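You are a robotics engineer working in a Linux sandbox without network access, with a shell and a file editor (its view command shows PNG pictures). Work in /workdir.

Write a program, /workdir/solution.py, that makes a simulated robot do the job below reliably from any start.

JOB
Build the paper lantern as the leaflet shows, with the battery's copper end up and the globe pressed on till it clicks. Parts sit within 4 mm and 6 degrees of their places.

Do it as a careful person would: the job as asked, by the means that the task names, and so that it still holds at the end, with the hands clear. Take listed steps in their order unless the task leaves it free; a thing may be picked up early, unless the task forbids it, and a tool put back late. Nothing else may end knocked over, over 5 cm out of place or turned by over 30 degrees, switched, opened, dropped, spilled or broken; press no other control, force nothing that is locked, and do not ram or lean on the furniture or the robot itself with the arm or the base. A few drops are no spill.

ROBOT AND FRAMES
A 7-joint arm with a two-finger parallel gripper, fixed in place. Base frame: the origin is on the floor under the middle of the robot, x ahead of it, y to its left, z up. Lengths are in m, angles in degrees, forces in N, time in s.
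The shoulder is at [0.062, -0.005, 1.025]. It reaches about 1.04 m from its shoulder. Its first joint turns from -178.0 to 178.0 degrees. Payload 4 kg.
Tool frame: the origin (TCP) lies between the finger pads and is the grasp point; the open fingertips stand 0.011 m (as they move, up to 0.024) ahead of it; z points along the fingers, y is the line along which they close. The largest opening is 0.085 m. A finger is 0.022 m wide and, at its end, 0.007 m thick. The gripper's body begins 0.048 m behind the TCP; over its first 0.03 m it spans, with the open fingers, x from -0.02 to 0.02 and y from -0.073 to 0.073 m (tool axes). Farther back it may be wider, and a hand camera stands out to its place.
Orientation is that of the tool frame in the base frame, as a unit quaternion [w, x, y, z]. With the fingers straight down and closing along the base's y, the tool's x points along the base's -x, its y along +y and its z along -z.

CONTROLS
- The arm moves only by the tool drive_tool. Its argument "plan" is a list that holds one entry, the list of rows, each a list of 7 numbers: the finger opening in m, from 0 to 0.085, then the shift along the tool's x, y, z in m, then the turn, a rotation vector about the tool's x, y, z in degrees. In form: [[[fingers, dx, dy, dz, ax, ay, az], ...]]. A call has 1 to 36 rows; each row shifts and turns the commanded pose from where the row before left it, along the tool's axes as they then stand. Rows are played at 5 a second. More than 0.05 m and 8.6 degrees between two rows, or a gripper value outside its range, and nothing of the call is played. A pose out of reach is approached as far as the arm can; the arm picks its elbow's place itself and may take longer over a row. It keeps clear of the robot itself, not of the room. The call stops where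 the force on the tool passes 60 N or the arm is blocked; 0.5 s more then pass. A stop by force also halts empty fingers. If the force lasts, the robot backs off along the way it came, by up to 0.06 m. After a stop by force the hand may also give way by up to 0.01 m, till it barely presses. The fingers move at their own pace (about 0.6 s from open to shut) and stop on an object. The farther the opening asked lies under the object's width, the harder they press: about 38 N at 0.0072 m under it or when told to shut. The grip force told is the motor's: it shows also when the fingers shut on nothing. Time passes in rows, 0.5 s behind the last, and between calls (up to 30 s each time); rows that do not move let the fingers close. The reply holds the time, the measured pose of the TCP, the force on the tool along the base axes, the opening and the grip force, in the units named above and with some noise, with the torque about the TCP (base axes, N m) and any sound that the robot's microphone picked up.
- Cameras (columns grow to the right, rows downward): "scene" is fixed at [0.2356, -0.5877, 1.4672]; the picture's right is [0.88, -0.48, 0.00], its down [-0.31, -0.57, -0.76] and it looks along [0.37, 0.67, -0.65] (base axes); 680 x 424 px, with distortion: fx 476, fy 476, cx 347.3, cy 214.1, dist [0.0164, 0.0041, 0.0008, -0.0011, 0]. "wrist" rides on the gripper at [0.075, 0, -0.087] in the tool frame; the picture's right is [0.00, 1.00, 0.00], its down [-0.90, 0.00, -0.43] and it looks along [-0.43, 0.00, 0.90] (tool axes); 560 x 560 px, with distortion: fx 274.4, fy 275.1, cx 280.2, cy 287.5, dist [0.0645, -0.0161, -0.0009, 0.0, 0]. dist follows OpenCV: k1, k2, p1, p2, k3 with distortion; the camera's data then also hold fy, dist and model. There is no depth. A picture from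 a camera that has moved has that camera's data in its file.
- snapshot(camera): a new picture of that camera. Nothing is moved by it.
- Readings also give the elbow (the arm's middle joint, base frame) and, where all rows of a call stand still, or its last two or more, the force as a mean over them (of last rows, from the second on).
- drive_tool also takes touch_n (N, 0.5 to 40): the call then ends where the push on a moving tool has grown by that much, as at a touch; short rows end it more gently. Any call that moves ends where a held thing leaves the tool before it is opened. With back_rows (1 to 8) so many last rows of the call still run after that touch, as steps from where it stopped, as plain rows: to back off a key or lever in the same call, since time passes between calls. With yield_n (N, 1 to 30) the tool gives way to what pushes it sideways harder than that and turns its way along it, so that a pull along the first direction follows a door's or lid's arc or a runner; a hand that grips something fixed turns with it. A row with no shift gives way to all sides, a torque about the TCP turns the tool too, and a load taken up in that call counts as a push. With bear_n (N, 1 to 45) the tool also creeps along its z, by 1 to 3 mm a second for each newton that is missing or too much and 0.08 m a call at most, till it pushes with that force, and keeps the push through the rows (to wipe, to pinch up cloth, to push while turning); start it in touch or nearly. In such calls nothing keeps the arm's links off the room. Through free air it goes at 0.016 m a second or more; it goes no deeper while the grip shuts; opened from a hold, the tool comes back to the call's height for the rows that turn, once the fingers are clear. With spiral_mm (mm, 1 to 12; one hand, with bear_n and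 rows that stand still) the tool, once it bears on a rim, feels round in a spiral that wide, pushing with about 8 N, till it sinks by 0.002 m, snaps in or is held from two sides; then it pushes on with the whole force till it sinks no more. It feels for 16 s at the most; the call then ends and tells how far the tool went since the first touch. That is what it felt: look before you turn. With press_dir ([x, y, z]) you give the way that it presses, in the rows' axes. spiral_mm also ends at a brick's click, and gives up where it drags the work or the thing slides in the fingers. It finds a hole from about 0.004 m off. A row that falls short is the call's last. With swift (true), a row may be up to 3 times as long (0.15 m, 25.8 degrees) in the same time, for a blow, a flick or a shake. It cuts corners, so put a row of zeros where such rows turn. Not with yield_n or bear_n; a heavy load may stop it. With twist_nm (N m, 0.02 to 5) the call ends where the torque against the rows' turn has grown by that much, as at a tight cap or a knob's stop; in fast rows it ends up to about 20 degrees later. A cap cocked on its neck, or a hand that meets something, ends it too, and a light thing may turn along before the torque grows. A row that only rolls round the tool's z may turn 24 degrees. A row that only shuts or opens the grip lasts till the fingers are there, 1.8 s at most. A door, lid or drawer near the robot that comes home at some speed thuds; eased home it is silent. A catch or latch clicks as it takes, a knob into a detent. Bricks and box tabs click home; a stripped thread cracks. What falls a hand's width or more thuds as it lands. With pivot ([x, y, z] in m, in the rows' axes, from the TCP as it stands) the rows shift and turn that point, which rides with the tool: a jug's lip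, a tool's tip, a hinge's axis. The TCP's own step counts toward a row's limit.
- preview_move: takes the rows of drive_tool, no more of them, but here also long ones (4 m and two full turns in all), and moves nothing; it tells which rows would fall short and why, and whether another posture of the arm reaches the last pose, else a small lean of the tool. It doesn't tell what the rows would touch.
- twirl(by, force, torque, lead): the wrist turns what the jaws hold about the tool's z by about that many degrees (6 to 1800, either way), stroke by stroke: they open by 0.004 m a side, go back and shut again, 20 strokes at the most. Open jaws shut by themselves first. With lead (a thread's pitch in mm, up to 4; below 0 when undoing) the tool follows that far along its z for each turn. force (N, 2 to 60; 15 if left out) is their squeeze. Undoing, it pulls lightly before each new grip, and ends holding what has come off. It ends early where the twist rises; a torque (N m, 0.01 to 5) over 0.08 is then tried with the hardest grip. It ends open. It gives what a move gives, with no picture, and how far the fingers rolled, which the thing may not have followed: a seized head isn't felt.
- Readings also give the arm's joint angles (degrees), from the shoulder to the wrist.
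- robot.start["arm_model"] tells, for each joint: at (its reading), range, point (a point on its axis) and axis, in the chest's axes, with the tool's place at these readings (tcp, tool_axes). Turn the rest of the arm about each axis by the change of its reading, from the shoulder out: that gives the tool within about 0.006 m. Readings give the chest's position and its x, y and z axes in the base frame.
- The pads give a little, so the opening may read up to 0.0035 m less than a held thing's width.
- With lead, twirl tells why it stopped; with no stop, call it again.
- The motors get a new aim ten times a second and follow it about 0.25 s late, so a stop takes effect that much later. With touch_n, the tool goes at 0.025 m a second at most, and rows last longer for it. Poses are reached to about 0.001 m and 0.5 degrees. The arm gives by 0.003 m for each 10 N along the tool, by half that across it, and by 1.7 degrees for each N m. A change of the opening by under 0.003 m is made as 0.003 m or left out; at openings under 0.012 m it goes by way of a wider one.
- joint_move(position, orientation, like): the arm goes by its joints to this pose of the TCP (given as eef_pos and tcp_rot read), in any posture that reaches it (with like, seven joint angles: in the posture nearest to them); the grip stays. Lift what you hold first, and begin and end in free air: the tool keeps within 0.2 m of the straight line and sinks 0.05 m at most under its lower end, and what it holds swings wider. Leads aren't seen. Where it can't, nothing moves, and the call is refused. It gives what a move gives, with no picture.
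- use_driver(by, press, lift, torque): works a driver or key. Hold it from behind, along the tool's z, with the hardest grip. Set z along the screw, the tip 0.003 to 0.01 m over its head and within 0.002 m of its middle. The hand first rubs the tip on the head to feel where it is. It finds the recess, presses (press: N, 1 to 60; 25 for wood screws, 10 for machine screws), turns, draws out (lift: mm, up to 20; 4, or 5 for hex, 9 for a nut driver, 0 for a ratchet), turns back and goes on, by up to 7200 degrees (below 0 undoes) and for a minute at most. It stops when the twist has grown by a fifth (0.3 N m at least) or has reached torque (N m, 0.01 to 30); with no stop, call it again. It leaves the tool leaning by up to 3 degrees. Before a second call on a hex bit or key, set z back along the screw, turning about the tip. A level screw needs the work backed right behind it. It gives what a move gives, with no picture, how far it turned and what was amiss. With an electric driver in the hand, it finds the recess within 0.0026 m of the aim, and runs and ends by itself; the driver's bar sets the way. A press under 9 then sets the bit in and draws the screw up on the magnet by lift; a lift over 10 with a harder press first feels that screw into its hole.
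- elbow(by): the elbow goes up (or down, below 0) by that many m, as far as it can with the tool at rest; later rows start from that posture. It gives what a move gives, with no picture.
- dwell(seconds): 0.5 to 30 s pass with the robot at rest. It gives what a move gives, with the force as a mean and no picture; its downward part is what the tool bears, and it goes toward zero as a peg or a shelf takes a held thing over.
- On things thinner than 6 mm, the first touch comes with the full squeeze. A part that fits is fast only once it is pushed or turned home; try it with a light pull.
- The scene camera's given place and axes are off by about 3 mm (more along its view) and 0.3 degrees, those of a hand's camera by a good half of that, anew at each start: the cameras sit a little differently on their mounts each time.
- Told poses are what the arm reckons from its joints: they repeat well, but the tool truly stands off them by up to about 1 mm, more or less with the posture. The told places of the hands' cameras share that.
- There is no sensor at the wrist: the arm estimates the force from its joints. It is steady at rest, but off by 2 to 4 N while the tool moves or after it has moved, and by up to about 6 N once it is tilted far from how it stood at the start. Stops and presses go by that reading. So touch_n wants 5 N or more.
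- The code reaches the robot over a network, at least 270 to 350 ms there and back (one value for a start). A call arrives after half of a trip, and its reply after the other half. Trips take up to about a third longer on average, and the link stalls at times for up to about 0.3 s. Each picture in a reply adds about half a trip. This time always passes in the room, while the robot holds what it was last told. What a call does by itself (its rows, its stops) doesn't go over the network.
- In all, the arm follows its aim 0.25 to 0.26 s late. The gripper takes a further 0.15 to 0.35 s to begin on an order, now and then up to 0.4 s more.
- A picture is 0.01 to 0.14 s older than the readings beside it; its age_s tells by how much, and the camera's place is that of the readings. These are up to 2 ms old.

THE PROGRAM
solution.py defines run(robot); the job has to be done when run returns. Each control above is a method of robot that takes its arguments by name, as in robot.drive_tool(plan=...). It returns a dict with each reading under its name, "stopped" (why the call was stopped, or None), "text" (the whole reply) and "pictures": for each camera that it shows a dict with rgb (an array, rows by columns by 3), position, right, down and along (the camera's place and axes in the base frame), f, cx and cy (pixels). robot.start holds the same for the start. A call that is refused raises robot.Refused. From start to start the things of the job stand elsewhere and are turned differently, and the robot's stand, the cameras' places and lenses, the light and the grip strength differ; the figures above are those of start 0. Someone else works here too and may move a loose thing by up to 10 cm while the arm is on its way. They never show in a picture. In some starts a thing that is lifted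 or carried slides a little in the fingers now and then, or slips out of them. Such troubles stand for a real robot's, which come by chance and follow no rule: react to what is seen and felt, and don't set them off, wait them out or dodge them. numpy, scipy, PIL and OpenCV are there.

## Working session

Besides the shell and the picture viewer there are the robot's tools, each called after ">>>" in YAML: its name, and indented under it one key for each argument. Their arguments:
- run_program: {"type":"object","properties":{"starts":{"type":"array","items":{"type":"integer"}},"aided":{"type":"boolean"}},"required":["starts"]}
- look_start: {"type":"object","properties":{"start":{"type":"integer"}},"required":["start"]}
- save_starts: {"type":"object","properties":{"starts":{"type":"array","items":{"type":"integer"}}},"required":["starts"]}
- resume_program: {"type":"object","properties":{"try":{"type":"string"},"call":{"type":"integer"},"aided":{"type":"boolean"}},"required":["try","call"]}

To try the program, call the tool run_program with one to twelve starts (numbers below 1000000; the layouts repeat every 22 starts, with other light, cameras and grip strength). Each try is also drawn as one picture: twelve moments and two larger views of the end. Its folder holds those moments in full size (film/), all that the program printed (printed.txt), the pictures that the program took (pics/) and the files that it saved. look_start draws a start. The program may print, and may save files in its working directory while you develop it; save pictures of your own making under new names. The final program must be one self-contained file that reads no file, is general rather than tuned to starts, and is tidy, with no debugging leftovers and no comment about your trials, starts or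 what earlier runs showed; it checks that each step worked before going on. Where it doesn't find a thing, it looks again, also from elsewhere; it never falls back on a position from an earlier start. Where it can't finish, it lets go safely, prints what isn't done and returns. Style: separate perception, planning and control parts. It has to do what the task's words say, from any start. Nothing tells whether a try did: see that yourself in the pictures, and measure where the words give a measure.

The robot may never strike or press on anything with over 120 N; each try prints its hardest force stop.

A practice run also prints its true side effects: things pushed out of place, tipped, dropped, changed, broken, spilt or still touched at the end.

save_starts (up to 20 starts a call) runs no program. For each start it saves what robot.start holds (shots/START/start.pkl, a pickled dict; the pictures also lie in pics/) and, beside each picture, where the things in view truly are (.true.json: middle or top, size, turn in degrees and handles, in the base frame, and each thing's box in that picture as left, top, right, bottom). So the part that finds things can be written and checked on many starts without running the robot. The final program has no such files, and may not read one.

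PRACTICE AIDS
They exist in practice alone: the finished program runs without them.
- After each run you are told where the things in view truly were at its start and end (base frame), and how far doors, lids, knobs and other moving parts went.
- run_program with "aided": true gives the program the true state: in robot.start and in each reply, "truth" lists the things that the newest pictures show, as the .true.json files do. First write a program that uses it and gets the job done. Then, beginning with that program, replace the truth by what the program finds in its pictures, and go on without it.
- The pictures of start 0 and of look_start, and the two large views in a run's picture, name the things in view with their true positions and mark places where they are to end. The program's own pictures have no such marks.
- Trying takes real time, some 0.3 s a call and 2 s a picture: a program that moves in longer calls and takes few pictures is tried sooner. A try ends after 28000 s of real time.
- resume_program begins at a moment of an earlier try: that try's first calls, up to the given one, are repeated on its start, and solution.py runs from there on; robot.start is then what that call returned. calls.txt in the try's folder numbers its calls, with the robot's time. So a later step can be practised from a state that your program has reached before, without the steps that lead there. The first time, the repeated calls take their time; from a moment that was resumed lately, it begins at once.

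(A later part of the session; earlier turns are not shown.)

```bash
cd /workdir && cat src/d_plan.py src/e_control.py
```

```text
# ======================================================================================
# Planning
# ======================================================================================

def line(start, end, step, turn):
    distance, angle = gap(start, end)
    count = max(1, int(np.ceil(max(distance / step, angle / turn))))
    return [blend(start, end, (index + 1) / count) for index in range(count)]


class Reach:
    """The arm as two links and a ball wrist, with the elbow up."""

    def __init__(self, start):
        model, chest = start["arm_model"], np.array(start["chest position"])
        shoulder, elbow, wrist = (np.array(model["point"][index]) for index in (1, 3, 5))
        self.shoulder = chest + [*model["point"][0][:2], shoulder[2]]
        self.upper, self.fore, self.hand = length(elbow - shoulder), length(wrist - elbow), length(model["tcp"] - wrist)
        self.limits = np.array(model["range"])

    def wrist(self, tool):
        return tool[:3, 3] - self.hand * tool[:3, 2] - self.shoulder

    def slack(self, tool):
        """By how much the arm could stretch farther."""
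        return self.upper + self.fore - length(self.wrist(tool))

    def joints(self, tool):
        wrist = self.wrist(tool)
        bend = np.arccos(np.clip((wrist @ wrist - self.upper ** 2 - self.fore ** 2) / (2 * self.upper * self.fore), -1, 1))
        dip = np.arctan2(np.hypot(*wrist[:2]), wrist[2]) - np.arctan2(self.fore * np.sin(bend),
                                                                     self.upper + self.fore * np.cos(bend))
        local = (spin(bearing(wrist)) @ pose(turn=(0, np.degrees(dip + bend), 0)))[:3, :3].T @ tool[:3, :3]
        twist, nod, roll = bearing(local[:, 2]), lean_of(local), bearing(local[2] * [-1, 1, 1])
        if abs(twist) > 110:
            twist, nod, roll = wrapped(twist + 180), -nod, roll + 180
        return np.array([bearing(wrist), np.degrees(dip), 0, np.degrees(bend), -twist, nod, wrapped(180 - roll)])

    def strain(self, tool):
        """How awkward a pose is for the arm: 0 in comfort, infinite out of reach."""
        slack, wrist = self.slack(tool), self.wrist(tool)
        if slack < 0.012 or np.hypot(*wrist[:2]) < 0.2 or length(wrist) < 0.27:
            return np.inf
        twist, nod, roll = np.abs(self.joints(tool)[4:])
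        if nod > 108 or nod < 12 or roll > 160 or twist > 105:
            return np.inf
        return 12 * max(0.0, 0.05 - slack) + max(0.0, roll - 110) / 100 + 4 * max(0.0, 0.28 - np.hypot(*wrist[:2]))

    def within(self, tool, slack=0.015):
        """The pose, drawn toward the robot or pushed from it as far as the arm needs."""
        wrist = self.wrist(tool)
        radius = np.hypot(*wrist[:2])
        farthest = np.sqrt(max((self.upper + self.fore - slack) ** 2 - wrist[2] ** 2, 0.04))
        return pose(wrist * [1, 1, 0] * (np.clip(radius, 0.2, farthest) / radius - 1)) @ tool


class Grasp:
    """The tool's pose in a part's frame, and the part's width there."""

    def __init__(self, hold, width):
        self.hold, self.width = hold, width
        self.opening = width + 0.014


@functools.lru_cache(None)
def hand_skin(opening):
    return np.vstack([hand_shape(opening).skin(), WRIST.skin()])


class Planner:
    """Chooses grasps, places and ways that the arm can reach and that keep clear of things."""

    def __init__(self, reach, scene):
        self.reach, self.scene = reach, scene

    @staticmethod
    def clearance(points, things, limit=0.03):
        """The least distance between the points and the things, counted up to limit."""
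        least = limit
        for thing in things:
            near = points[np.linalg.norm(points[:, :2] - thing.middle[:2], axis=1) < 1.5 * thing.shape.radius + limit]
            near = near[near[:, 2] < thing.place[2] + 0.2 + limit]
            least = thing.distance(near).min(initial=least) if len(near) else least
        return least

    def ceiling(self):
        """The height above which nothing is in the way."""
        return max(thing.skin()[:, 2].max() for thing in self.scene.things()) + 0.02

    def climb(self, tool, body, ceiling):
        """The poses from tool straight up, as far as the reach lets it be straight, till the body is over the ceiling."""
        rise = max(0.0, ceiling - carry(tool, body)[:, 2].min())
        return [self.reach.within(raised(tool, height)) for height in np.linspace(0, rise, 2 + int(rise / 0.02))[1:]]

    def route(self, start, end, body):
        """The poses from start to end: up, across and down. The wrist rolls the way that its range allows."""
        ceiling = self.ceiling()
        up, down = self.climb(start, body, ceiling), self.climb(end, body, ceiling)[::-1]
        first, last = up[-1], down[0]
        headings = [bearing(self.reach.wrist(tool)) + wrapped(bearing(tool[:, 1]) + 90 - bearing(self.reach.wrist(tool)))
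                    for tool in (first, last)]
        rest = [tool.copy() for tool in (first, last)]
        for tool, heading in zip(rest, headings):
            tool[:3, :3] = spin(-heading)[:3, :3] @ tool[:3, :3]
        distance, angle = gap(*rest)
        count, across = 1 + int(max(distance / 0.035, (angle + abs(headings[1] - headings[0])) / 7)), []
        for share in np.linspace(0, 1, count + 1)[1:-1]:
            tool = blend(*rest, share)
            tool[:3, :3] = spin(np.interp(share, (0, 1), headings))[:3, :3] @ tool[:3, :3]
            across.append(self.reach.within(raised(tool, max(0.0, ceiling - carry(tool, body)[:, 2].min()))))
        return up + across + down + [end]

    def viewpoint(self, place, turn=0.0, height=0.26):
        """A pose from which the camera sees a place, from about that height above the table."""
        heading = bearing(place - self.reach.shoulder) + turn
        tool = pointing((*place[:2], self.scene.table.height + height - 0.09), heading, 10)
        return self.reach.within(pose(tool[:3, 0] * [-0.05, -0.05, 0]) @ tool, 0.04)

    def grasps(self, part):
        """All the grasps of a part that come from above, as (cost, grasp), the cheapest first."""
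        found = []
        for frame, width, cost in part.shape.grips:
            if abs((part.pose @ frame)[2, 1]) > 0.15:
                continue
            for tilt, back in itertools.product(range(-180, 180, 5), (0.0, 0.003, 0.006)):
                hold = frame @ pose(turn=(0, tilt, 0)) @ pose((0, 0, 0.011 - fingertip(width) - back))
                tool = part.pose @ hold
                if tool[2, 2] < -0.3:
                    found.append((cost + 60 * back + self.awkwardness(tool), Grasp(hold, width)))
        return sorted((entry for entry in found if entry[0] < np.inf), key=lambda entry: entry[0])

    def awkwardness(self, tool):
        tilt = 180 - lean_of(tool)
        return self.reach.strain(tool) + tilt / 40 + (tilt / 60) ** 2

    def crowding(self, tool, opening, load, others, ceiling):
        """The cost of coming near other things on the way down to a pose, infinite if there is no way."""
        hand = hand_skin(round(opening, 3))
        if carry(tool, hand)[:, 2].min() < self.scene.table.height + 0.002:
            return np.inf
        cost, lantern = 0.0, [thing for thing in others if thing is self.scene.lantern]
        others = [thing for thing in others if thing not in lantern]
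        for step in [tool] + self.climb(tool, np.vstack([hand, load]), ceiling):
            aside = length(step[:2, 3] - tool[:2, 3])
            room = self.clearance(carry(step, hand), others)
            if aside > 0.0005:
                room = min(room, self.clearance(carry(step, load), others + lantern) + 0.002)
            if room < 0.003 or self.clearance(carry(step, hand), lantern) < 0.001:
                return np.inf
            cost = max(cost, 70 * (0.015 - room) + 10 * aside)
        return cost

    def best_seat(self, part, grasp, seats, ceiling, budget=np.inf):
        """The cheapest of these (cost, pose) seats for a part held by this grasp, as (cost, pose)."""
        load, best = carry(inverse(grasp.hold), part.shape.skin()), (budget, None)
        options = [(cost + self.awkwardness(seat @ grasp.hold), seat) for cost, seat in seats]
        for cost, seat in sorted(options, key=lambda entry: entry[0])[:40]:
            if cost >= best[0]:
                break
            cost += self.crowding(seat @ grasp.hold, grasp.opening, load, self.scene.things(part), ceiling)
            best = (cost, seat) if cost < best[0] else best
        return best

    def transfer(self, part, seats):
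        """The best grasp for bringing a part to one of these (cost, pose) seats, or None."""
        ceiling, best, best_cost = self.ceiling(), None, np.inf
        for cost, grasp in self.grasps(part):
            if cost >= best_cost:
                break
            if part.shape.distance(carry(grasp.hold, hand_skin(round(grasp.opening, 3)))).min() < 0.001:
                continue
            load = carry(inverse(grasp.hold), part.shape.skin())
            cost += self.crowding(part.pose @ grasp.hold, grasp.opening, load, self.scene.things(part), ceiling)
            if cost < best_cost:
                more, seat = self.best_seat(part, grasp, seats, ceiling, best_cost - cost)
                if seat is not None:
                    best, best_cost = grasp, cost + more
        return best

    def free_spots(self, part, room, keep_free=(), count=14):
        """Places on the table with this much room round them, as (cost, place), well apart from each other."""
        table = self.scene.table
        places = table.places(0.01)
        spans = np.linalg.norm((places - self.reach.shoulder)[:, :2], axis=1)
        free = np.min([thing.distance(places + UP * 0.012) for thing in (*self.scene.things(part), *keep_free)], 0)
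        costs = 20 * np.maximum(0, room + 0.04 - free) + 2 * np.abs(spans - 0.53) + 0.5 * np.abs(places[:, 1])
        costs[(free < room) | (table.margin(places) < room) | (spans > 0.68) | (np.abs(places[:, 1]) > 0.4)] = np.inf
        spots = []
        while len(spots) < count and costs.min() < np.inf:
            spots.append((costs.min(), places[costs.argmin()]))
            costs[np.linalg.norm(places - spots[-1][1], axis=1) < 0.045] = np.inf
        return spots

    def building_place(self, *ignored):
        """Where to slide the lantern so that the arm reaches over all its seats."""
        lantern, others = self.scene.lantern, self.scene.things(self.scene.lantern, *ignored)
        outline = np.array([(x, y, 12) for x in steps(78, 6) for y in steps(78, 6) if max(abs(x), abs(y)) > 77]) * MM
        room_now, options = self.clearance(carry(lantern.pose, outline), others), []
        for shift, turn in itertools.product(grid(steps(0.25, 0.01), steps(0.12, 0.01)), steps(24, 12)):
            span = length((lantern.place + shift - self.reach.shoulder)[:2])
            if 0.42 < span:
                options.append((30 * max(0.0, span - 0.565) + length(shift) + abs(turn) / 600, shift, turn))
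        best, best_cost = lantern.pose, np.inf
        for cost, shift, turn in sorted(options, key=lambda entry: entry[0]):
            if cost >= best_cost:
                break
            target = pose(shift) @ lantern.pose @ spin(turn)
            points = carry(target, outline)
            cost += 12 * (0.03 - self.clearance(points, others))
            if cost < best_cost and self.scene.table.margin(points).min() > 0.01 and all(
                    self.clearance(carry(step, outline), others) > min(0.008, room_now - 0.001)
                    for step in line(lantern.pose, target, 0.01, 5)[::-1]):
                best, best_cost = target, cost
        return best


# ======================================================================================
# Control
# ======================================================================================

class Arm:
    """Moves the tool and keeps track of the pose that it was last told to take (aim)."""

    def __init__(self, robot):
        self.robot = robot
        self._note(robot.start)
        self.aim, self.width = self.pose.copy(), min(0.085, self.opening)
        self.camera = Camera(robot.start["pictures"]["wrist"], self.pose)

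    def _note(self, reply):
        w, x, y, z = reply["tcp_rot"]
        self.pose = pose(reply["eef_pos"], np.degrees(Rotation.from_quat([x, y, z, w]).as_rotvec()))
        self.opening, self.force = reply["opening"], np.array(reply["force"])
        self.joints, self.text, self.stopped = np.array(reply["joint angles"]), reply["text"], reply["stopped"]

    def follow(self, path, rest=0, **options):
        """Plays these poses, one a row, and then rests for so many rows. False if it ended early."""
        path = [step for a, b in zip([self.aim, *path], path) for step in line(a, b, 0.045, 8)] + [path[-1]] * rest
        for first in range(0, len(path), 36):
            part = [self.aim] + path[first:first + 36]
            rows = [[self.width, *map(float, twist_of(inverse(a) @ b))] for a, b in zip(part, part[1:])]
            self._note(self.robot.drive_tool(plan=[rows], **options))
            if self.stopped or "out of reach" in self.text:
                passed = [blend(a, b, share) for a, b in zip(part, part[1:]) for share in np.linspace(0, 1, 9)]
                self.aim = min(passed, key=lambda other: np.dot(gap(other, self.pose), (1, 0.002)))
                return False
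            self.aim = part[-1]
        return True

    def move(self, target, step=0.03, turn=6.0, rest=0, **options):
        """Goes straight to a pose, by at most step and turn a row."""
        return self.follow(line(self.aim, target, step, turn), rest, **options)

    def jump(self, target, like):
        """Goes to a pose by the joints, into the posture like."""
        x, y, z, w = map(float, Rotation.from_matrix(target[:3, :3]).as_quat())
        self._note(self.robot.joint_move(position=target[:3, 3].tolist(), orientation=[w, x, y, z], like=like.tolist()))
        self.aim = self.pose.copy() if self.stopped else target
        return not self.stopped

    def tidy_elbow(self):
        """Brings the elbow back up when it has drifted far to one side."""
        if abs(self.joints[2]) > 45:
            self._note(self.robot.elbow(by=0.2))

    def grip(self, width):
        self.width = float(width)
        self.follow([self.aim])

    def look(self):
        picture = self.robot.snapshot(camera="wrist")["pictures"]["wrist"]
        return View(picture, self.camera, self.pose, self.opening)

    def anchor(self):
        """Takes the pose that the free tool has come to rest in for its aim, since the two drift apart."""
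        self.aim = self.pose.copy()

    @property
    def lag(self):
        """How far the tool stands above its aim, held up by what it bears on."""
        return self.pose[2, 3] - self.aim[2, 3]

    @property
    def clicked(self):
        return any(sound in self.text.partition("heard:")[2] for sound in ("snap", "click"))
```

```bash
cd /workdir && cat src/f_job.py
```

```text
# ======================================================================================
# The job
# ======================================================================================

OVERVIEW = [((0.43, 0.33, 1.12), 20, 10), ((0.56, 0.26, 1.08), 35, 22), ((0.58, 0.04, 1.08), 0, 22),
            ((0.54, -0.18, 1.08), -30, 20), ((0.43, -0.18, 1.10), -10, 0), ((0.45, 0.05, 1.10), 0, -5)]
SECOND_LOOK = [((0.52, 0.36, 1.08), -50, 5), ((0.66, 0.20, 1.08), -40, 12), ((0.68, -0.02, 1.08), 50, 12),
               ((0.64, -0.22, 1.08), 40, 10), ((0.48, -0.32, 1.08), 30, 5), ((0.46, 0.0, 1.08), 0, -8)]
ROUGH_TABLE = 0.74
HOPS = [(0, 0), (0, 0)] + [(radius * np.cos(angle), radius * np.sin(angle))
                           for radius in (0.8 * MM, 1.6 * MM) for angle in np.radians([0, 180, 90, 270, 45, 225, 135, 315])]
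HOVER = 0.016                           # how far over its seat's rim a part is held for lining up


class Job:
    """Builds the lantern step by step, looking before and after each."""

    def __init__(self, robot):
        self.arm, self.reach = Arm(robot), Reach(robot.start)
        self.scene = self.planner = None
        self.held = self.grasp = None       # the part in the fingers, placed in the tool frame, and how it was taken

    # ---- looking ----

    def survey(self):
        """Finds the table and the base, calibrates the camera on the base, and finds all the other things."""
        arm, views = self.arm, []
        for place, heading, tilt in OVERVIEW:
            tool = pointing(place, heading, tilt)
            if not views:
                arm.jump(tool, self.reach.joints(tool))
            arm.move(tool, 0.04, 7, rest=3)
            views.append(arm.look())
        table = Table(views, ROUGH_TABLE)
        base, score = search(BASE, views, table)
        if score < SURE:
            raise Trouble("the base is not to be seen")
        self.scene = Scene(table, base)
        self.planner = Planner(self.reach, self.scene)
        for turn, tilt, height in ((-135, -10, 0.95), (-45, 25, 0.96), (45, 10, 0.98), (135, -10, 1.0)):
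            tool = pointing((*base.place[:2], height), bearing(base.place - self.reach.shoulder) + turn, tilt)
            if turn == -135:
                arm.move(pointing((0.5, 0, 1.05), -80), 0.04, 8)
            arm.move(self.reach.within(tool, 0.03), 0.04, 8, rest=4)
            views.append(arm.look())
        base.pose = calibrate(arm.camera, base, views).pose
        self.scene.table = Table(views, base.place[2])
        self.take_stock(views)

    def take_stock(self, views=None):
        """Looks over the whole table, and again from elsewhere while a part is missing."""
        views = views or self.look_from(pointing(*station) for station in OVERVIEW)
        self.scene.update(views, self.held)
        if self.scene.lacking(self.held):
            views += self.look_from(pointing(*station) for station in SECOND_LOOK)
            self.scene.update(views, self.held)

    def look(self):
        """Takes a picture, and notes how the held part now lies in the fingers."""
        self.arm.anchor()
        view = self.arm.look()
        if self.held:
            self.check_grip()
            fit, score, has_slid = fit_held(self.held, inverse(self.grasp.hold), view)
            if score > SURE:
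                self.held = fit
                if has_slid:
                    self.grasp.hold = inverse(fit.pose)
            view.cover(self.held)
        return view

    def look_from(self, tools):
        views = []
        for tool in tools:
            self.travel(self.reach.within(tool))
            views.append(self.look())
        return views

    def look_at(self, place, turns, height=0.3):
        return self.look_from(self.planner.viewpoint(place, turn, height) for turn in turns)

    def check_grip(self):
        if self.arm.opening < self.grasp.width - 0.0042:
            name, self.held = self.held.shape.name, None
            raise Trouble(f"the {name} is not in the fingers")

    # ---- moving ----

    def travel(self, target):
        body = hand_skin(round(max(self.arm.opening, self.arm.width), 3))
        if self.held:
            body = np.vstack([body, self.held.skin()])
        self.arm.tidy_elbow()
        arrived = self.arm.follow(self.planner.route(self.arm.aim, target, body), rest=3)
        if self.held:
            self.check_grip()
        if not arrived:
            raise Trouble("the arm did not get to where it was going")

    def close_in(self, thing, hold, opening, confirm):
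        """Brings the open fingers round a thing, looking from above it and again before they shut."""
        arm = self.arm
        arm.grip(opening)
        self.travel(self.reach.within(raised(thing.pose @ hold, 0.04)))
        if not confirm([self.look()]):
            raise Trouble(f"the {thing.shape.name} is no longer where it was")
        arm.move(self.reach.within(raised(thing.pose @ hold, 0.036)), rest=1)
        if not arm.move(thing.pose @ hold, 0.005, rest=2, touch_n=9):
            arm.move(raised(arm.aim, 0.02), 0.01)
            raise Trouble(f"the fingers met something on the way to the {thing.shape.name}")
        if not confirm([self.look()]):
            raise Trouble(f"the {thing.shape.name} is no longer where it was")
        if gap(arm.aim, thing.pose @ hold)[0] > 0.0008:
            arm.move(thing.pose @ hold, 0.002, 2, rest=2)

    def take(self, part, grasp):
        """Picks up a loose part."""
        arm = self.arm
        self.close_in(part, grasp.hold, grasp.opening, lambda views: self.scene.confirm(part, views))
        arm.grip(0.0)
        off = twist_of(inverse(part.pose @ grasp.hold) @ arm.pose) * [1, 0, 1, 0, 1, 0]     # the pads centre the rest
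        grasp.hold = grasp.hold @ pose(off[:3], off[3:])
        self.held, self.grasp = part.at(inverse(grasp.hold)), grasp
        self.scene.loose.remove(part)
        self.check_grip()
        arm.move(self.reach.within(raised(arm.aim, 0.03)), 0.008, rest=1)
        self.check_grip()

    def release(self, opening):
        self.arm.grip(opening)
        self.held = None
        self.arm.move(self.reach.within(raised(self.arm.aim, 0.04)), 0.01, rest=2)

    def choose_seat(self, seats):
        grasp = Grasp(inverse(self.held.pose), self.grasp.width)
        seat = self.planner.best_seat(self.held, grasp, seats, self.planner.ceiling())[1]
        if seat is None:
            raise Trouble(f"the {self.held.shape.name} cannot be put in place as it is held")
        return seat

    def set_down(self, seats):
        """Puts the held part on the table at one of these (cost, pose) seats."""
        seat = self.choose_seat(seats)
        self.travel(raised(seat @ inverse(self.held.pose), 0.02))
        self.look()
        tool = seat @ inverse(self.held.pose)
        self.arm.move(raised(tool, 0.005), 0.005)
        self.arm.move(raised(tool, -0.004), 0.001, touch_n=5)
        part = self.held.at(seat)
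        self.release(self.grasp.opening)
        self.scene.loose.append(part)
        if not self.scene.confirm(part, [self.look()]):
            raise Trouble(f"the {part.shape.name} did not stay where it was put")

    def stand_up(self, part):
        """Sets a part upright on a free spot, off the base's way to the building place."""
        lantern = self.scene.lantern
        way = [lantern.at(step) for step in line(lantern.pose, self.planner.building_place(part), 0.02, 10)]
        seats = [(cost, twin) for cost, place in self.planner.free_spots(part, 0.045, way)
                 for twin in part.shape.twins(pose(place))]
        grasp = self.planner.transfer(part, seats)
        if grasp is None:
            raise Trouble(f"there is no way to stand the {part.shape.name} up")
        self.take(part, grasp)
        self.set_down(seats)

    def draw_near(self):
        """Slides the base, by the holder in its socket, to where the arm reaches over it."""
        arm, scene, holder = self.arm, self.scene, self.scene.built(HOLDER)[0]
        target = self.planner.building_place()
        if gap(target, scene.lantern.pose)[0] < 0.012:
            return
        grasp = self.planner.transfer(holder.at(scene.lantern.pose @ holder.pose), [(0, target @ holder.pose)])
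        if grasp is None:
            raise Trouble("the base is out of reach")
        hold = holder.pose @ grasp.hold
        self.close_in(scene.lantern, hold, grasp.opening, scene.confirm_lantern)
        arm.grip(0.0)
        arm.move(target @ hold, 0.005, 2, rest=2, touch_n=20)
        reached = arm.pose @ inverse(hold)
        scene.lantern.pose = pose((*reached[:2, 3], scene.table.height), (0, 0, bearing(reached[:, 0])))
        self.release(grasp.opening)
        self.inspect(holder)

    # ---- building ----

    def open_seats(self, joint):
        """The seats of this kind of part that are still empty, in the base frame, with all their equal turns."""
        taken = [member.seat[:3, 3] for member in self.scene.built(joint.shape)]
        return [(0.0, twin) for seat in joint.seats if all(length(seat[:3, 3] - place) > 0.01 for place in taken)
                for twin in joint.shape.twins(self.scene.lantern.pose @ seat)]

    def sight_seat(self, joint, seat):
        """Refits the lantern, and the posts if they guide the part, in a new picture."""
        scene, views = self.scene, [self.look()]
        if not scene.confirm_lantern(views):
            raise Trouble("the lantern is no longer where it was")
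        if joint.guide is POST:
            for post in scene.guides(joint, seat):
                scene.confirm_member(post, views)

    def line_up(self, joint, seat, hop):
        """Brings the held part just over its seat by sight; returns the tool's pose with the part seated."""
        arm, scene = self.arm, self.scene
        for _ in range(4):
            if joint.shape is FRAME:        # it hides the lantern
                self.look()
            else:
                self.sight_seat(joint, seat)
            tool = scene.mouth(joint, seat) @ inverse(self.held.pose)
            distance, angle = gap(arm.aim, raised(tool, joint.depth + HOVER))
            if distance < 0.0025 and angle < 1.5:
                break
            arm.move(self.reach.within(raised(tool, joint.depth + HOVER)), 0.004, 2, rest=3)
        tool = pose(spin(bearing(tool[:, 1]) + 90)[:3, :2] @ hop) @ tool
        arm.move(raised(tool, joint.depth + 0.004), 0.003, rest=3, touch_n=9)
        arm.anchor()
        return tool

    def lower(self, joint, tool):
        """Lets the lined-up part down into its seat. False if it is held up on the way."""
        arm = self.arm
        arm.move(raised(tool, joint.depth + 0.001), rest=1)
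        for height, step in ((joint.depth - 0.004, 0.001), (joint.depth - 0.012, 0.002), (0.003, 0.004)):
            if 0.002 < height < arm.aim[2, 3] - tool[2, 3] - 0.001:
                if not arm.move(raised(tool, height), step, rest=2, touch_n=7) or arm.lag > 0.0015:
                    return False
        arm.move(raised(tool, -0.003), 0.001, rest=2, touch_n=7)
        return arm.pose[2, 3] - tool[2, 3] < 0.0025

    def press(self, tool):
        """Pushes the lined-up globe down, harder and harder. False if it does not click."""
        arm = self.arm
        for depth in np.arange(-0.004, 0.026, 0.003):
            arm.move(raised(tool, -depth), 0.001, rest=2)
            if arm.clicked or arm.force[2] > 38:
                break
        return arm.clicked

    def insert(self, joint):
        """Puts the held part into an empty seat, trying a little to each side if it meets the rim."""
        arm, lantern = self.arm, self.scene.lantern
        seat = inverse(lantern.pose) @ self.choose_seat(self.open_seats(joint))
        over = raised(lantern.pose @ seat @ inverse(self.held.pose), joint.depth + HOVER)
        if joint.shape is FRAME:
            self.travel(self.reach.within(raised(over @ pose((-0.11, 0, 0)), 0.02)))
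            self.sight_seat(joint, seat)
            over = raised(lantern.pose @ seat @ inverse(self.held.pose), joint.depth + HOVER)
        self.travel(self.reach.within(over))
        for hop in HOPS:
            tool = self.line_up(joint, seat, hop)
            if self.press(tool) if joint.shape is GLOBE else self.lower(joint, tool):
                arm.move(raised(arm.aim, max(0.0, arm.lag - 0.001)), 0.004, rest=1)
                return seat
            arm.move(self.reach.within(raised(tool, joint.depth + HOVER)), 0.005, rest=3)
        raise Trouble(f"the {joint.shape.name} does not go in")

    def inspect(self, member):
        """Checks by sight that a part sits in its place, looking again from the sides if need be."""
        scene, views = self.scene, [self.look()]
        for turns in ((), (-60, 60)):
            views += self.look_at(scene.lantern.place, turns, 0.34)
            if scene.confirm_lantern(views) and scene.confirm_member(member, views):
                return
        raise Trouble(f"the {member.shape.name} is not seen in its place")

    def fetch(self, joint):
        """Picks up a part of this kind in such a way that it can go into one of its seats."""
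        scene = self.scene
        if not scene.waiting(joint.shape):
            raise Trouble(f"the {joint.shape.name} is not to be found")
        part = min(scene.waiting(joint.shape), key=lambda thing: length(thing.place - self.reach.shoulder))
        if joint.shape is GLOBE and lean_of(part.pose) > 10:
            self.stand_up(part)
            part = scene.waiting(GLOBE)[0]
        if joint.shape is GLOBE:
            self.draw_near()
        if joint.shape is POST:
            scene.confirm(part, self.look_at(part.place, (-50, 50), 0.3), any_way_round=True)
        grasp = self.planner.transfer(part, self.open_seats(joint))
        if grasp is None:
            raise Trouble(f"there is no way to bring the {part.shape.name} to its seat")
        self.take(part, grasp)

    def mount(self, joint):
        if not self.held:
            self.fetch(joint)
        member = Member(joint.shape, self.insert(joint))
        self.release(self.grasp.opening)
        self.scene.lantern.shape.members.append(member)
        self.inspect(member)

    def build(self):
        self.survey()
        setbacks = 0
        for joint in LEAFLET:
            while self.open_seats(joint):
                try:
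                    self.mount(joint)
                except Trouble:
                    setbacks += 1
                    if setbacks > 3:
                        raise
                    self.take_stock()
        self.look_at(self.scene.lantern.place, (-50, 50), 0.38)


def run(robot):
    job = Job(robot)
    try:
        job.build()
    except (Trouble, robot.Refused) as trouble:
        print("Not done:", trouble)
```

```bash
cd /workdir && cat dev/x_log.py dev/off.py dev/ed.py dev/s.sh dev/build.sh dev/replay.py dev/t11.py dev/t13.py; ls; ls tries 2>/dev/null | head -50
```

```text
# ---- development only ----
import pickle, time, traceback, sys
np.set_printoptions(precision=2, suppress=True, linewidth=200)
_LOG = open('dbg.txt', 'w', buffering=1); _calls = []; _state = dict(t=0, pic=0, truth=None)
def dbg(*a): print(f"[{len(_calls)} t{_state['t']:.0f} p{_state['pic']}]", *a, file=_LOG)
def tw(m): return twist_of(m) * [1e3, 1e3, 1e3, 1, 1, 1]
class Recorder:
    def __init__(self, robot): self.robot, self.start, self.Refused = robot, robot.start, robot.Refused
    def __getattr__(self, name):
        def call(**kw):
            try: r = getattr(self.robot, name)(**kw)
            except self.Refused as e:
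                _calls.append((name, kw, str(e))); dbg('REFUSED', name, e); raise
            _calls.append((name, kw, r)); _state['t'] = r.get('t', _state['t'])
            if name == 'snapshot': _state['pic'] += 1; _state['truth'] = r.get('truth')
            else:
                odd = [l for l in r['text'].split('\n') if any(w in l.lower() for w in ('sound', 'click', 'thud', 'left the', 'reach', 'heard'))]
                if r['stopped'] and 'as much as was asked' not in r['stopped'] or odd: dbg('   stop:', (r['stopped'] or '')[:100], 'z', r['eef_pos'][2], *[o[:150] for o in odd])
            return r
        return call
def _wrap(owner, name, show):
    old = getattr(owner, name) if owner else globals()[name]
    def new(*a, **k):
        t0 = time.time(); r = old(*a, **k); s = show(r, *a, **k)
        if s is not None: dbg(name, s, f'({time.time()-t0:.0f}s)' if time.time() - t0 > 3 else '')
        return r
    setattr(owner, name, new) if owner else globals().__setitem__(name, new)
def _tool(T): return f"{T[:3,3].round(3).tolist()} head {bearing(T[:,1])+90:.0f} tilt {180-lean_of(T):.0f}"
_wrap(None, 'search', lambda r, sh, *a, **k: f"{sh.name} {r[1]:.2f} " + (f"{r[0].middle.round(3).tolist()} lean {lean_of(r[0].pose):.0f}" if r[0] else '') if r[1] < 0.5 or _state['pic'] > 10 else None)
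_wrap(None, 'calibrate', lambda r, c, t, v: f"{tw(c.error)} z {r.place[2]:.4f} {edge_match(r,v)}")
_wrap(None, 'find_bottles', lambda r, *a: [b.place[:2].round(3).tolist() for b in r])
def _ov(tag, v, things, others=(), size=450, pad=16):
    uv = np.vstack([v.outline(t, others)[1] for t in things])
    if not len(uv): return
    c = (uv.min(0) + uv.max(0)) / 2; h = (uv.max(0) - uv.min(0)).max() / 2 + pad
    k = size / (2 * h); M = np.array([[k, 0, -k * (c[0] - h)], [0, k, -k * (c[1] - h)]])
    im = cv2.warpAffine(v.image.astype(np.uint8)[..., ::-1].copy(), M, (size, size), flags=cv2.INTER_CUBIC)
    for p in uv @ M[:, :2].T + M[:, 2]: cv2.circle(im, tuple((p * 16).astype(int).tolist()), 14, (0, 255, 0), -1, cv2.LINE_AA, 4)
    cv2.imwrite(f"ov_{_state['pic']:03d}_{tag.replace(' ','')}.jpg", im)
def _m(m): return ' '.join(f'{x:.1f}' for x in tw(m))
def _fit(tag, r, p, v, others=(), world=None):
    _ov(tag + p.shape.name, v[-1], [world or r[0]], others)
    d = gap(p.pose, r[0].pose); _state.setdefault('scores', {}).setdefault(tag + p.shape.name, []).append(round(float(r[1]), 2))
    if d[0] > 0.0012 or d[1] > 1.2 or r[1] < 0.5: return f"{p.shape.name} {r[1]:.2f} moved {_m(inverse(p.pose)@r[0].pose)}"
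def _held(r, h, e, v):
    _state.setdefault('held', []).append((_state['pic'], h.shape.name, e.copy(), r[0].pose.copy(), r[1], r[2]))
    _ov('held' + h.shape.name, v, [r[0].at(v.tool @ r[0].pose)]); _state.setdefault('scores', {}).setdefault('held' + h.shape.name, []).append(round(float(r[1]), 2))
    d = r[0].pose @ inverse(e); p = pose((0, 0, 0.012))
    if r[2] or r[1] < 0.5: return f"{h.shape.name} {r[1]:.2f} by {_m(inverse(p) @ d @ p)}" + ' SLID' * int(r[2])
_wrap(None, 'fit_held', _held)
_wrap(None, 'fit_standing', lambda r, p, v, o, *a, **k: _fit('', r, p, v, o) if len(v) < 5 or r[1] < 0.45 else None)
_wrap(None, 'fit_resting', lambda r, p, v, o: _fit('', r, p, v, o))
def _member(r, s, m, v):
    rest = Thing(BASE.holding(x for x in s.lantern.shape.members if x is not m), s.lantern.pose); t = m.at(s.lantern.pose @ m.pose)
    caller = sys._getframe(2).f_code.co_name
    if caller != 'sight_seat' or not r:
        _ov('member' + m.shape.name, v[-1], [t], [rest])
        return f"{m.shape.name} {r} {edge_match(t, v, [rest])[0]:.2f} {_m(inverse(m.seat) @ m.pose)}"
_wrap(Scene, 'confirm_member', _member)
_wrap(Job, 'lower', lambda r, s, j, t: f"{j.shape.name} {r} at {_m(inverse(t) @ s.arm.pose)} F {s.arm.force}")
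_wrap(Job, 'press', lambda r, s, t: f"{r} at {_m(inverse(t) @ s.arm.pose)} F {s.arm.force}")
_wrap(Planner, 'transfer', lambda r, s, p, *a, **k: f"{p.shape.name} " + (_tool(p.pose @ r.hold) if r else 'NONE'))
_wrap(Planner, 'building_place', lambda r, s, *a: f"{s.scene.lantern.place.round(3).tolist()} by {tw(inverse(s.scene.lantern.pose)@r)} span {length((r[:3,3]-s.reach.shoulder)[:2]):.3f}")
_wrap(Job, 'choose_seat', lambda r, s, *a: _tool(r @ inverse(s.held.pose)))
_wrap(Arm, 'grip', lambda r, s, w: f"{s.opening*1e3:.1f}" if w == 0 else None)
_oldinit = Trouble.__init__
Trouble.__init__ = lambda self, *a: (dbg('TROUBLE', *a), _oldinit(self, *a))[1]
_run = run
def run(robot):
    t0 = time.time()
    try: _run(Recorder(robot))
    except Exception: dbg(traceback.format_exc()); print(traceback.format_exc()[-400:])
    finally:
        dbg('end', round(time.time() - t0), {k: min(v) for k, v in _state.get('scores', {}).items()})
        if type(robot).__name__ != 'Replay':
            for c in _calls:
                if c[0] == 'snapshot':
                    for p in c[2]['pictures'].values(): p['rgb'] = cv2.imencode('.png', p['rgb'])[1]
            pickle.dump(dict(start=robot.start, calls=_calls, held=_state.get('held')), open('log.pkl', 'wb'))
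import pickle,sys,time,numpy as np,cv2,subprocess,glob,importlib.util
sys.path.insert(0,'/workdir/dev')
from mont import mont
src=''.join(open(f).read() for f in sorted(glob.glob('/workdir/src/[a-z]_*.py')))
open('/tmp/sol_off.py','w').write(src)
exec(compile(src,'/tmp/sol_off.py','exec'),globals())
np.set_printoptions(precision=3,suppress=True,linewidth=170)
NAMES={'lantern base':BASE,'lamp holder':HOLDER,'battery':BATTERY,'top frame':FRAME,'lantern lid':LID,'grooved post':POST,'paper panel':PANEL,'lamp globe':GLOBE}
def true_things(truth):
    out=[]
    for t in truth:
        if t['name'] in NAMES and t['name']!='lamp globe':
            out.append(Thing(NAMES[t['name']],pose([*t['centre'][:2],t['foot_top_z'][0]],(0,0,t['yaw']))))
    return out
def load(s,run='007'):
    d=pickle.load(open(f'/workdir/runs/{run}_start{s}/log.pkl','rb'))
    cam=Camera(d['log'][0]['pic'],d['log'][0]['pose'])
    views=[View(l['pic'],cam,l['pose'],l['opening']) for l in d['log']]
    truth={}
    for tr in [l['truth'] for l in d['log']]+[d['start']['truth']]:
        for t in tr or []:
            truth.setdefault((t['name'],tuple(np.round(t['centre'],2))),t)
    return cam,views,list(truth.values()),d
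def overlay(v,things,size=400,pad=14,others=(),whole=False,dots=True):
    px=[v.outline(t,others)[1] for t in things]; uv=np.vstack(px)
    if len(uv)==0: return np.zeros((size,size,3),np.uint8)
    c=(uv.min(0)+uv.max(0))/2; h=(uv.max(0)-uv.min(0)).max()/2+pad
    if whole: c=np.array([280,280]);h=280
    k=size/(2*h); M=np.array([[k,0,-k*(c[0]-h)],[0,k,-k*(c[1]-h)]])
    im=cv2.warpAffine(np.clip(v.image,0,255).astype(np.uint8)[...,::-1].copy(),M,(size,size),flags=cv2.INTER_CUBIC)
    if dots:
        for p in uv@M[:,:2].T+M[:,2]: cv2.circle(im,tuple((p*16).astype(int).tolist()),15,(0,255,0),-1,cv2.LINE_AA,4)
    return im

import os
def P(r):
    w,x,y,z=r['tcp_rot']; return pose(r['eef_pos'],np.degrees(Rotation.from_quat([x,y,z,w]).as_rotvec()))
class Run:
    """views of a logged run, with the calibrated camera; view(k) counts pictures from 1"""
    def __init__(s,name):
        s.dir=f'/workdir/runs/{name}'; s.d=pickle.load(open(s.dir+'/log.pkl','rb')); s.shots=[]; last=s.d['start']
        for i,(n,kw,r) in enumerate(s.d['calls']):
            if n=='snapshot': s.shots.append((r,last,i))
            elif not isinstance(r,str): last=r
        s.cam=Camera(s.d['start']['pictures']['wrist'],P(s.d['start']))
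        f=s.dir+'/cal.pkl'
        if not os.path.exists(f):
            vs=[s.view(k) for k in range(1,11)]; base=search(BASE,vs[:6],Table(vs[:6],0.74))[0]; base=calibrate(s.cam,base,vs)
            pickle.dump((s.cam.told,s.cam.drift,s.cam.error,base.pose),open(f,'wb'))
        s.cam.told,s.cam.drift,s.cam.error,s.base=pickle.load(open(f,'rb'))
        t=[t for t in s.truth(7) or [] if t['name']=='lantern base']
        s.bias=np.r_[s.base[:2,3]-t[0]['centre'][:2],s.base[2,3]-0.74] if t else np.zeros(3)
    def view(s,k):
        r,last,i=s.shots[k-1]; p=r['pictures']['wrist']
        return View(dict(p,rgb=cv2.imdecode(p['rgb'],1)),s.cam,P(last),last['opening'])
    def truth(s,k): return s.shots[k-1][0].get('truth')
    def reading(s,k): return s.shots[k-1][1]
def sub(path, old, new):
    path='/workdir/src/'+path if '/' not in path else path
    s=open(path).read(); assert s.count(old)==1,(path,old[:60],s.count(old)); open(path,'w').write(s.replace(old,new))
def block(path, start, end, new):
    """replaces from start up to (not including) end"""
    path='/workdir/src/'+path if '/' not in path else path
    s=open(path).read(); assert s.count(start)==1,(path,start,s.count(start)); i=s.index(start); j=s.index(end,i+1) if end else len(s)
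    open(path,'w').write(s[:i]+new+s[j:])
#!/bin/bash
# s.sh RUN START [n]: the unusual lines of a run's log
grep -vE "calibrate|find_bottles|grip [0-9]|choose_seat|transfer [a-z ]* \[|(lower [a-z ]*|press) True|confirm_member [a-z ]* True|building_place|heard: snap" /workdir/runs/$1_start$2/dbg.txt | cut -c1-${4:-150} | head -${3:-30}
#!/bin/bash
# usage: build.sh [extra files appended for development]
cd /workdir; cat src/[a-z]_*.py "$@" > solution.py; python3 -m py_compile solution.py
"""replay.py RUNDIR : runs the current build against the recorded replies, till the calls differ in kind."""
import pickle,sys,os,glob
class Stop(BaseException): pass
class Replay:
    replay=1
    class Refused(Exception): pass
    def __init__(s,d,limit=1e9): s.start=d['start']; s.calls=d['calls']; s.i=0; s.limit=limit
    def __getattr__(s,name):
        def call(**kw):
            if s.i>=min(len(s.calls),s.limit) or s.calls[s.i][0]!=name: raise Stop(s.i)
            r=s.calls[s.i][2]; s.i+=1
            if isinstance(r,str): raise s.Refused(r)
            if name=='snapshot':
                import cv2
                r=dict(r,pictures={k:dict(p,rgb=cv2.imdecode(p['rgb'],1)) for k,p in r['pictures'].items()})
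            return r
        return call
if __name__=='__main__':
    d=pickle.load(open(sys.argv[1]+'/log.pkl','rb')); os.makedirs('/tmp/rp',exist_ok=True); os.chdir('/tmp/rp')
    exec(compile(open('/workdir/solution.py').read(),'/workdir/solution.py','exec'),globals())
    try: run(Replay(d))
    except Stop as e: print('diverged at',e)
exec(open('/workdir/dev/off.py').read())
d=pickle.load(open(sys.argv[1]+'/log.pkl','rb'))
name=sys.argv[2]; lo,hi=int(sys.argv[3]),int(sys.argv[4])
k=0;last=None
for i,(n,kw,r) in enumerate(d['calls']):
    if n=='snapshot':
        k+=1
        if lo<=k<=hi:
            for t in r['truth']:
                if t['name']==name and np.linalg.norm(np.array(t['centre'])-last['eef_pos'])<0.13: print(k,i+1,last['eef_pos'],last['opening'],last['force'],{a:b for a,b in t.items() if a not in('name','box','handles')} if k==lo else (t['centre'],t['foot_top_z'],t['yaw'],t['size']), ((np.array(t['centre'])-last['eef_pos'])*1e3).round(1))
    else: last=r
exec(open('/workdir/dev/off.py').read())
R=Run('012_start23')
vs=[R.view(k) for k in range(28,34)]
t0=time.time(); g,sc=search(GLOBE,vs,Table(vs,R.base[2,3])); print(sc,g.place-R.bias,lean_of(g.pose),time.time()-t0)
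vs=[R.view(k) for k in range(1,11)]; g,sc=search(GLOBE,vs,Table(vs,R.base[2,3])); print(sc,g.middle-R.bias)
for k in (23,24):
    f,sc=fit_resting(g,[R.view(k)],[]); print(k,sc,(f.middle-g.middle)*1e3); g=f
e=inverse(P(R.d['calls'][75][2]))@g.pose
for k in (25,26):
    t0=time.time(); f,sc,sl=fit_held(g.at(e),e,R.view(k)); print(k,sc,sl,twist_of(inverse(e)@f.pose)*[1e3,1e3,1e3,1,1,1],time.time()-t0)
ims=[];R=Run('012_start22'); vs=[R.view(k) for k in range(1,11)]
S=Scene(Table(vs,R.base[2,3]),Thing(BASE,R.base)); S.update(vs)
for k0,ks in ((40,(42,43)),(48,(50,51,49)),(93,(95,96)),(105,(107,108))):
    tool=R.view(k0).tool; part=min(S.loose,key=lambda p:length((p.middle-tool[:3,3])[:2])-0.06*(p.shape is FRAME))
    before=part.pose
    for k in (k0-1,k0): S.confirm(part,[R.view(k)])
    print(part.shape.name,'confirm moved',twist_of(inverse(before)@part.pose)*[1e3,1e3,1e3,1,1,1])
    i=R.shots[k0][2]; g=P(next(c[2] for c in R.d['calls'][R.shots[k0-1][2]+1:i] if c[2]['grasp_force']>10)); e=inverse(g)@part.pose
    if part.shape is PANEL: e[1,3]=0; e[:3,:3]=Rotation.from_matrix(e[:3,:3]).as_matrix(); e=pose(e[:3,3])@pose(turn=(-np.degrees(np.arcsin(e[1,2])),0,0))@pose(-e[:3,3])@e
    S.loose.remove(part)
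    for k in ks:
        t0=time.time(); f,sc,sl=fit_held(part.at(e),e,R.view(k)); d=f.pose@inverse(e); print('  ',k,round(sc,2),sl,'pads',twist_of(d)*[1e3,1e3,1e3,1,1,1],'foot',(f.place-e[:3,3])*1e3,round(time.time()-t0,1))
        ims.append(overlay(R.view(k),[f.at(R.view(k).tool@f.pose)],400,8)); e=f.pose if sl else e
cv2.imwrite('/tmp/m.png',np.vstack([np.hstack([i[:,100:300] for i in ims[:9]])]))
__pycache__
dev
pics
runs
shots
solution.py
src
start0
```

View /workdir/start0/pics/000_scene.png

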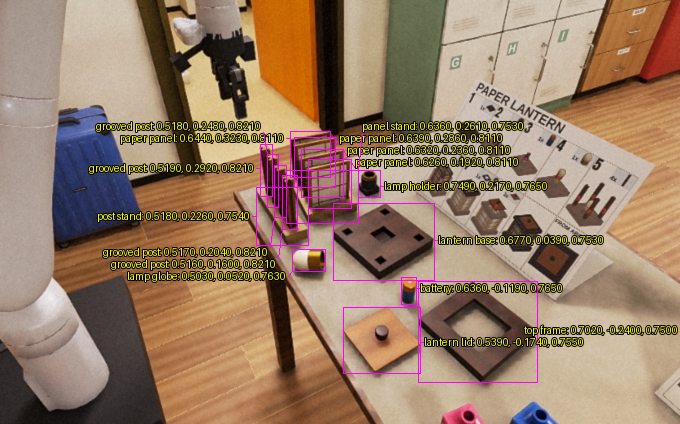

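```bash
cd /workdir && ls runs shots pics; ls runs/013_start24 | head -40; du -sh runs; df -h . | tail -1; for s in 23 24 25 26 27 28; do echo "== $s"; dev/s.sh 013 $s 14 140; done
```

```text
pics:

runs:
003_start0
004_start1
005_start1
006_start1
007_start22
007_start23
007_start24
007_start25
007_start26
007_start27
007_start28
007_start29
007_start30
007_start31
007_start32
008_start22
009_start22
010_start22
011_start22
012_start22
012_start23
013_start23
013_start24
013_start25
013_start26
013_start27
013_start28

shots:
0
1
10
11
12
13
14
15
16
17
18
19
2
20
21
3
4
5
6
7
8
9
calls.txt
dbg.txt
film
film.png
log.pkl
ov_010_base.jpg
ov_016_base.jpg
ov_016_battery.jpg
ov_016_holder.jpg
ov_016_lid.jpg
ov_016_panelstand.jpg
ov_016_poststand.jpg
ov_017_holder.jpg
ov_018_holder.jpg
ov_019_base.jpg
ov_019_heldholder.jpg
ov_020_base.jpg
ov_020_memberholder.jpg
ov_021_battery.jpg
ov_022_battery.jpg
ov_023_base.jpg
ov_023_heldbattery.jpg
ov_024_base.jpg
ov_024_memberbattery.jpg
ov_030_base.jpg
ov_030_lid.jpg
ov_030_panelstand.jpg
ov_030_poststand.jpg
ov_036_base.jpg
ov_036_lid.jpg
ov_036_panelstand.jpg
ov_036_poststand.jpg
ov_042_base.jpg
ov_042_lid.jpg
ov_042_panelstand.jpg
ov_042_poststand.jpg
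ov_048_base.jpg
ov_048_globe.jpg
ov_048_lid.jpg
ov_048_panelstand.jpg
1.2G	runs
/dev/vda        252G  2.6G   79G   4% /
== 23
[53 t143 p17] fit_held battery 0.63 by 0.1 -0.0 0.0 -0.0 -1.6 -0.0 SLID 
[70 t184 p20] fit_resting globe 0.49 moved 0.0 -0.1 0.1 0.0 0.0 0.0 
[75 t200 p21] fit_held globe 0.54 by 1.4 -0.1 -0.2 0.0 1.3 0.0 SLID 
[82 t213 p22]    stop:  z 0.8272 out of reach, approached as far as the arm can: row 1
[176 t413 p46] fit_held post 0.74 by 0.1 -0.0 0.0 -0.0 2.5 0.0 SLID 
[181 t422 p47] lower post False at -0.5 0.1 -17.3 -0.2 -0.0 -0.0 F [-2.1  1.   4.9] 
[186 t431 p48] lower post False at -0.2 0.2 -17.4 -0.1 -0.1 -0.5 F [-0.6  2.8  6.2] 
[191 t440 p49] lower post False at -0.2 0.2 -17.3 -0.1 0.1 0.1 F [-0.5 -0.6  5.2] (3s)
[196 t449 p50] lower post False at -0.0 -0.3 -17.4 -0.0 -0.1 -0.5 F [-1.4  0.4  5.8] 
[201 t458 p51] lower post False at -0.5 -0.1 -17.2 -0.0 -0.2 0.2 F [0.4 0.8 4.9] 
[206 t467 p52] lower post False at -0.6 -0.4 -17.2 -0.2 -0.4 -0.2 F [ 0.1 -0.7  5.1] 
[211 t476 p53] lower post False at -0.4 -0.4 -17.0 -0.2 0.0 -0.2 F [-0.6  1.5  5.8] 
[216 t485 p54] lower post False at -0.4 0.3 -17.1 0.1 -0.2 0.3 F [0.4 0.8 2.6] 
[221 t494 p55] lower post False at -0.5 -0.5 -17.4 -0.2 0.2 0.3 F [-1.1 -0.2  5.5] 
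== 24
[22 t46 p10] search globe 0.21 [0.499, -0.088, 0.77] lean 0 (33s)
[34 t104 p16] search globe 0.22 [0.508, 0.041, 0.77] lean 0 (12s)
[74 t206 p24] TROUBLE the globe is not to be found
[86 t230 p30] search globe 0.24 [0.507, 0.04, 0.77] lean 0 (7s)
[98 t266 p36] search globe 0.25 [0.507, 0.041, 0.77] lean 0 (14s)
[98 t266 p36] TROUBLE the globe is not to be found
[110 t310 p42] search globe 0.66 [0.486, 0.037, 0.763] lean 100 (6s)
[110 t310 p42] transfer globe NONE 
[110 t310 p42] TROUBLE there is no way to stand the globe up
[122 t346 p48] transfer globe NONE 
[122 t346 p48] TROUBLE there is no way to stand the globe up
[122 t346 p48] end 342 {'base': 0.67, 'panel stand': 0.61, 'post stand': 0.59, 'top frame': 0.78, 'lid': 0.73, 'holder': 0.74, 'battery': 0.
== 25
[79 t201 p22] fit_resting globe 0.44 moved 0.2 0.2 0.0 0.0 0.0 -0.0 
[102 t260 p28] fit_held globe 0.66 by 0.2 0.1 0.6 -0.0 -1.1 0.0 SLID 
[113 t285 p28] press False at -0.5 -4.4 2.1 1.3 -0.8 0.3 F [-3.2  2.4 29.9] (15s)
[115 t288 p29] fit_held globe 0.52 by 0.1 0.0 -4.2 -0.0 0.0 0.0 SLID 
[117 t291 p30] fit_held globe 0.51 by 0.4 0.0 -0.6 -0.0 1.3 0.0 SLID 
[133 t324 p31]    stop:  z 0.8686 out of reach, approached as far as the arm can: row 1
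[137 t334 p33] fit_standing post 0.48 moved -0.0 0.1 -0.0 -0.0 -0.0 0.1 
[209 t483 p51] fit_standing post 0.44 moved -0.1 0.1 -0.0 -0.0 -0.0 -0.0 
[241 t553 p58] fit_held panel 0.64 by 0.0 0.1 1.2 0.0 1.4 0.2 SLID 
[244 t560 p58] lower panel False at 8.3 0.6 -129.4 -0.2 0.0 -0.0 F [-0.6  3.5  5.5] 
[246 t562 p59] fit_held panel 0.64 by -0.5 0.1 0.0 0.0 -1.2 0.1 SLID 
[267 t609 p63] fit_held panel 0.61 by -1.2 0.1 0.0 -0.0 1.3 0.2 SLID 
[288 t655 p67] fit_held panel 0.62 by -0.1 0.0 -0.6 0.0 -2.0 0.1 SLID 
[290 t658 p68] fit_held panel 0.61 by -0.8 0.1 6.0 0.0 -0.2 0.1 SLID 
== 26
[67 t176 p19] fit_resting globe 0.58 moved 0.0 1.5 0.2 0.4 -0.0 0.1 
[75 t199 p21] fit_held globe 0.65 by 1.2 -0.0 -0.2 0.0 1.3 0.0 SLID 
[82 t212 p22]    stop:  z 0.8279 out of reach, approached as far as the arm can: row 1
[84 t218 p23] fit_resting globe 0.64 moved -1.4 0.2 0.1 0.0 0.0 -0.0 
[91 t233 p25] fit_held globe 0.57 by -0.1 0.0 -0.0 0.0 1.3 -0.0 SLID 
[102 t257 p25] press False at -1.0 -3.3 5.2 0.9 -0.4 -0.1 F [-2.9 -2.4 24.4] (13s)
[104 t260 p26] fit_held globe 0.49 by -0.6 -0.0 -4.8 0.0 0.0 -0.0 SLID 
[106 t263 p27] fit_held globe 0.49 by 0.0 -0.0 -0.0 0.0 0.0 0.0 
[121 t294 p29]    stop:  z 0.9499 out of reach, approached as far as the arm can: row 1
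[123 t299 p30] fit_standing post 0.58 moved 0.5 1.7 -0.0 -0.0 0.0 -0.1 
[125 t302 p30]    stop:  z 0.9493 out of reach, approached as far as the arm can: row 1
[133 t315 p32]    stop:  z 0.9204 out of reach, approached as far as the arm can: row 1
[136 t325 p33] fit_held post 0.70 by -0.2 -0.0 0.5 0.0 1.9 -0.0 SLID 
[141 t334 p34] lower post False at -1.1 -0.3 -17.1 0.0 0.3 0.0 F [0.5 0.1 4.1] 
== 27
[22 t52 p10] search stand with panels 0.50 [0.634, 0.41, 0.808] lean 0 (43s)
[73 t206 p21] fit_held globe 0.66 by 2.2 -0.0 -2.4 0.0 2.5 0.1 SLID 
[76 t212 p21]    stop:  z 0.7775 heard: thud
[77 t214 p21]    stop:  z 0.8175 heard: thud, thud, thud
[78 t214 p22] fit_resting globe 0.03 moved 0.0 0.1 -0.0 0.0 -0.0 0.0 
[78 t214 p22] TROUBLE the globe did not stay where it was put
[79 t218 p22]    stop:  z 0.8173 out of reach, approached as far as the arm can: row 1
[82 t229 p23]    stop:  z 1.1213 out of reach, approached as far as the arm can: row 1
[85 t234 p24]    stop:  z 1.081 out of reach, approached as far as the arm can: row 1
[88 t239 p25]    stop:  z 1.0807 out of reach, approached as far as the arm can: row 1
[91 t244 p26]    stop:  z 1.0799 out of reach, approached as far as the arm can: row 1
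[94 t249 p27]    stop:  z 1.0999 out of reach, approached as far as the arm can: row 1
[96 t252 p28] fit_resting base 0.73 moved 1.3 -1.3 0.8 -0.0 0.0 -0.0 
[96 t252 p28] fit_resting panel stand 0.58 moved 1.0 -0.9 0.1 0.0 0.0 0.0 
== 28
[22 t46 p10] search globe 0.21 [0.56, 0.029, 0.771] lean 0 (24s)
[34 t103 p16] search globe 0.39 [0.532, -0.491, 0.771] lean 0 (11s)
[87 t233 p27] transfer globe NONE (6s)
[87 t233 p27] TROUBLE there is no way to bring the globe to its seat
[99 t262 p33] fit_resting globe 0.00 moved 0.0 0.0 0.0 -0.0 -0.0 -0.0 
[99 t262 p33] search globe 0.23 [0.53, -0.399, 0.764] lean 100 (7s)
[111 t299 p39] search globe 0.20 [0.496, -0.218, 0.764] lean 100 (10s)
[111 t299 p39] TROUBLE the globe is not to be found
[123 t340 p45] search globe 0.26 [0.535, 0.058, 0.771] lean 0 (6s)
[135 t375 p51] search globe 0.21 [0.496, -0.218, 0.764] lean 100 (9s)
[135 t375 p51] TROUBLE the globe is not to be found
[138 t400 p52]    stop:  z 1.1199 out of reach, approached as far as the arm can: row 1
[148 t417 p57] search globe 0.23 [0.563, 0.216, 0.764] lean 100 (6s)
[160 t453 p63] search globe 0.21 [0.983, 0.048, 0.771] lean 0 (11s)
```

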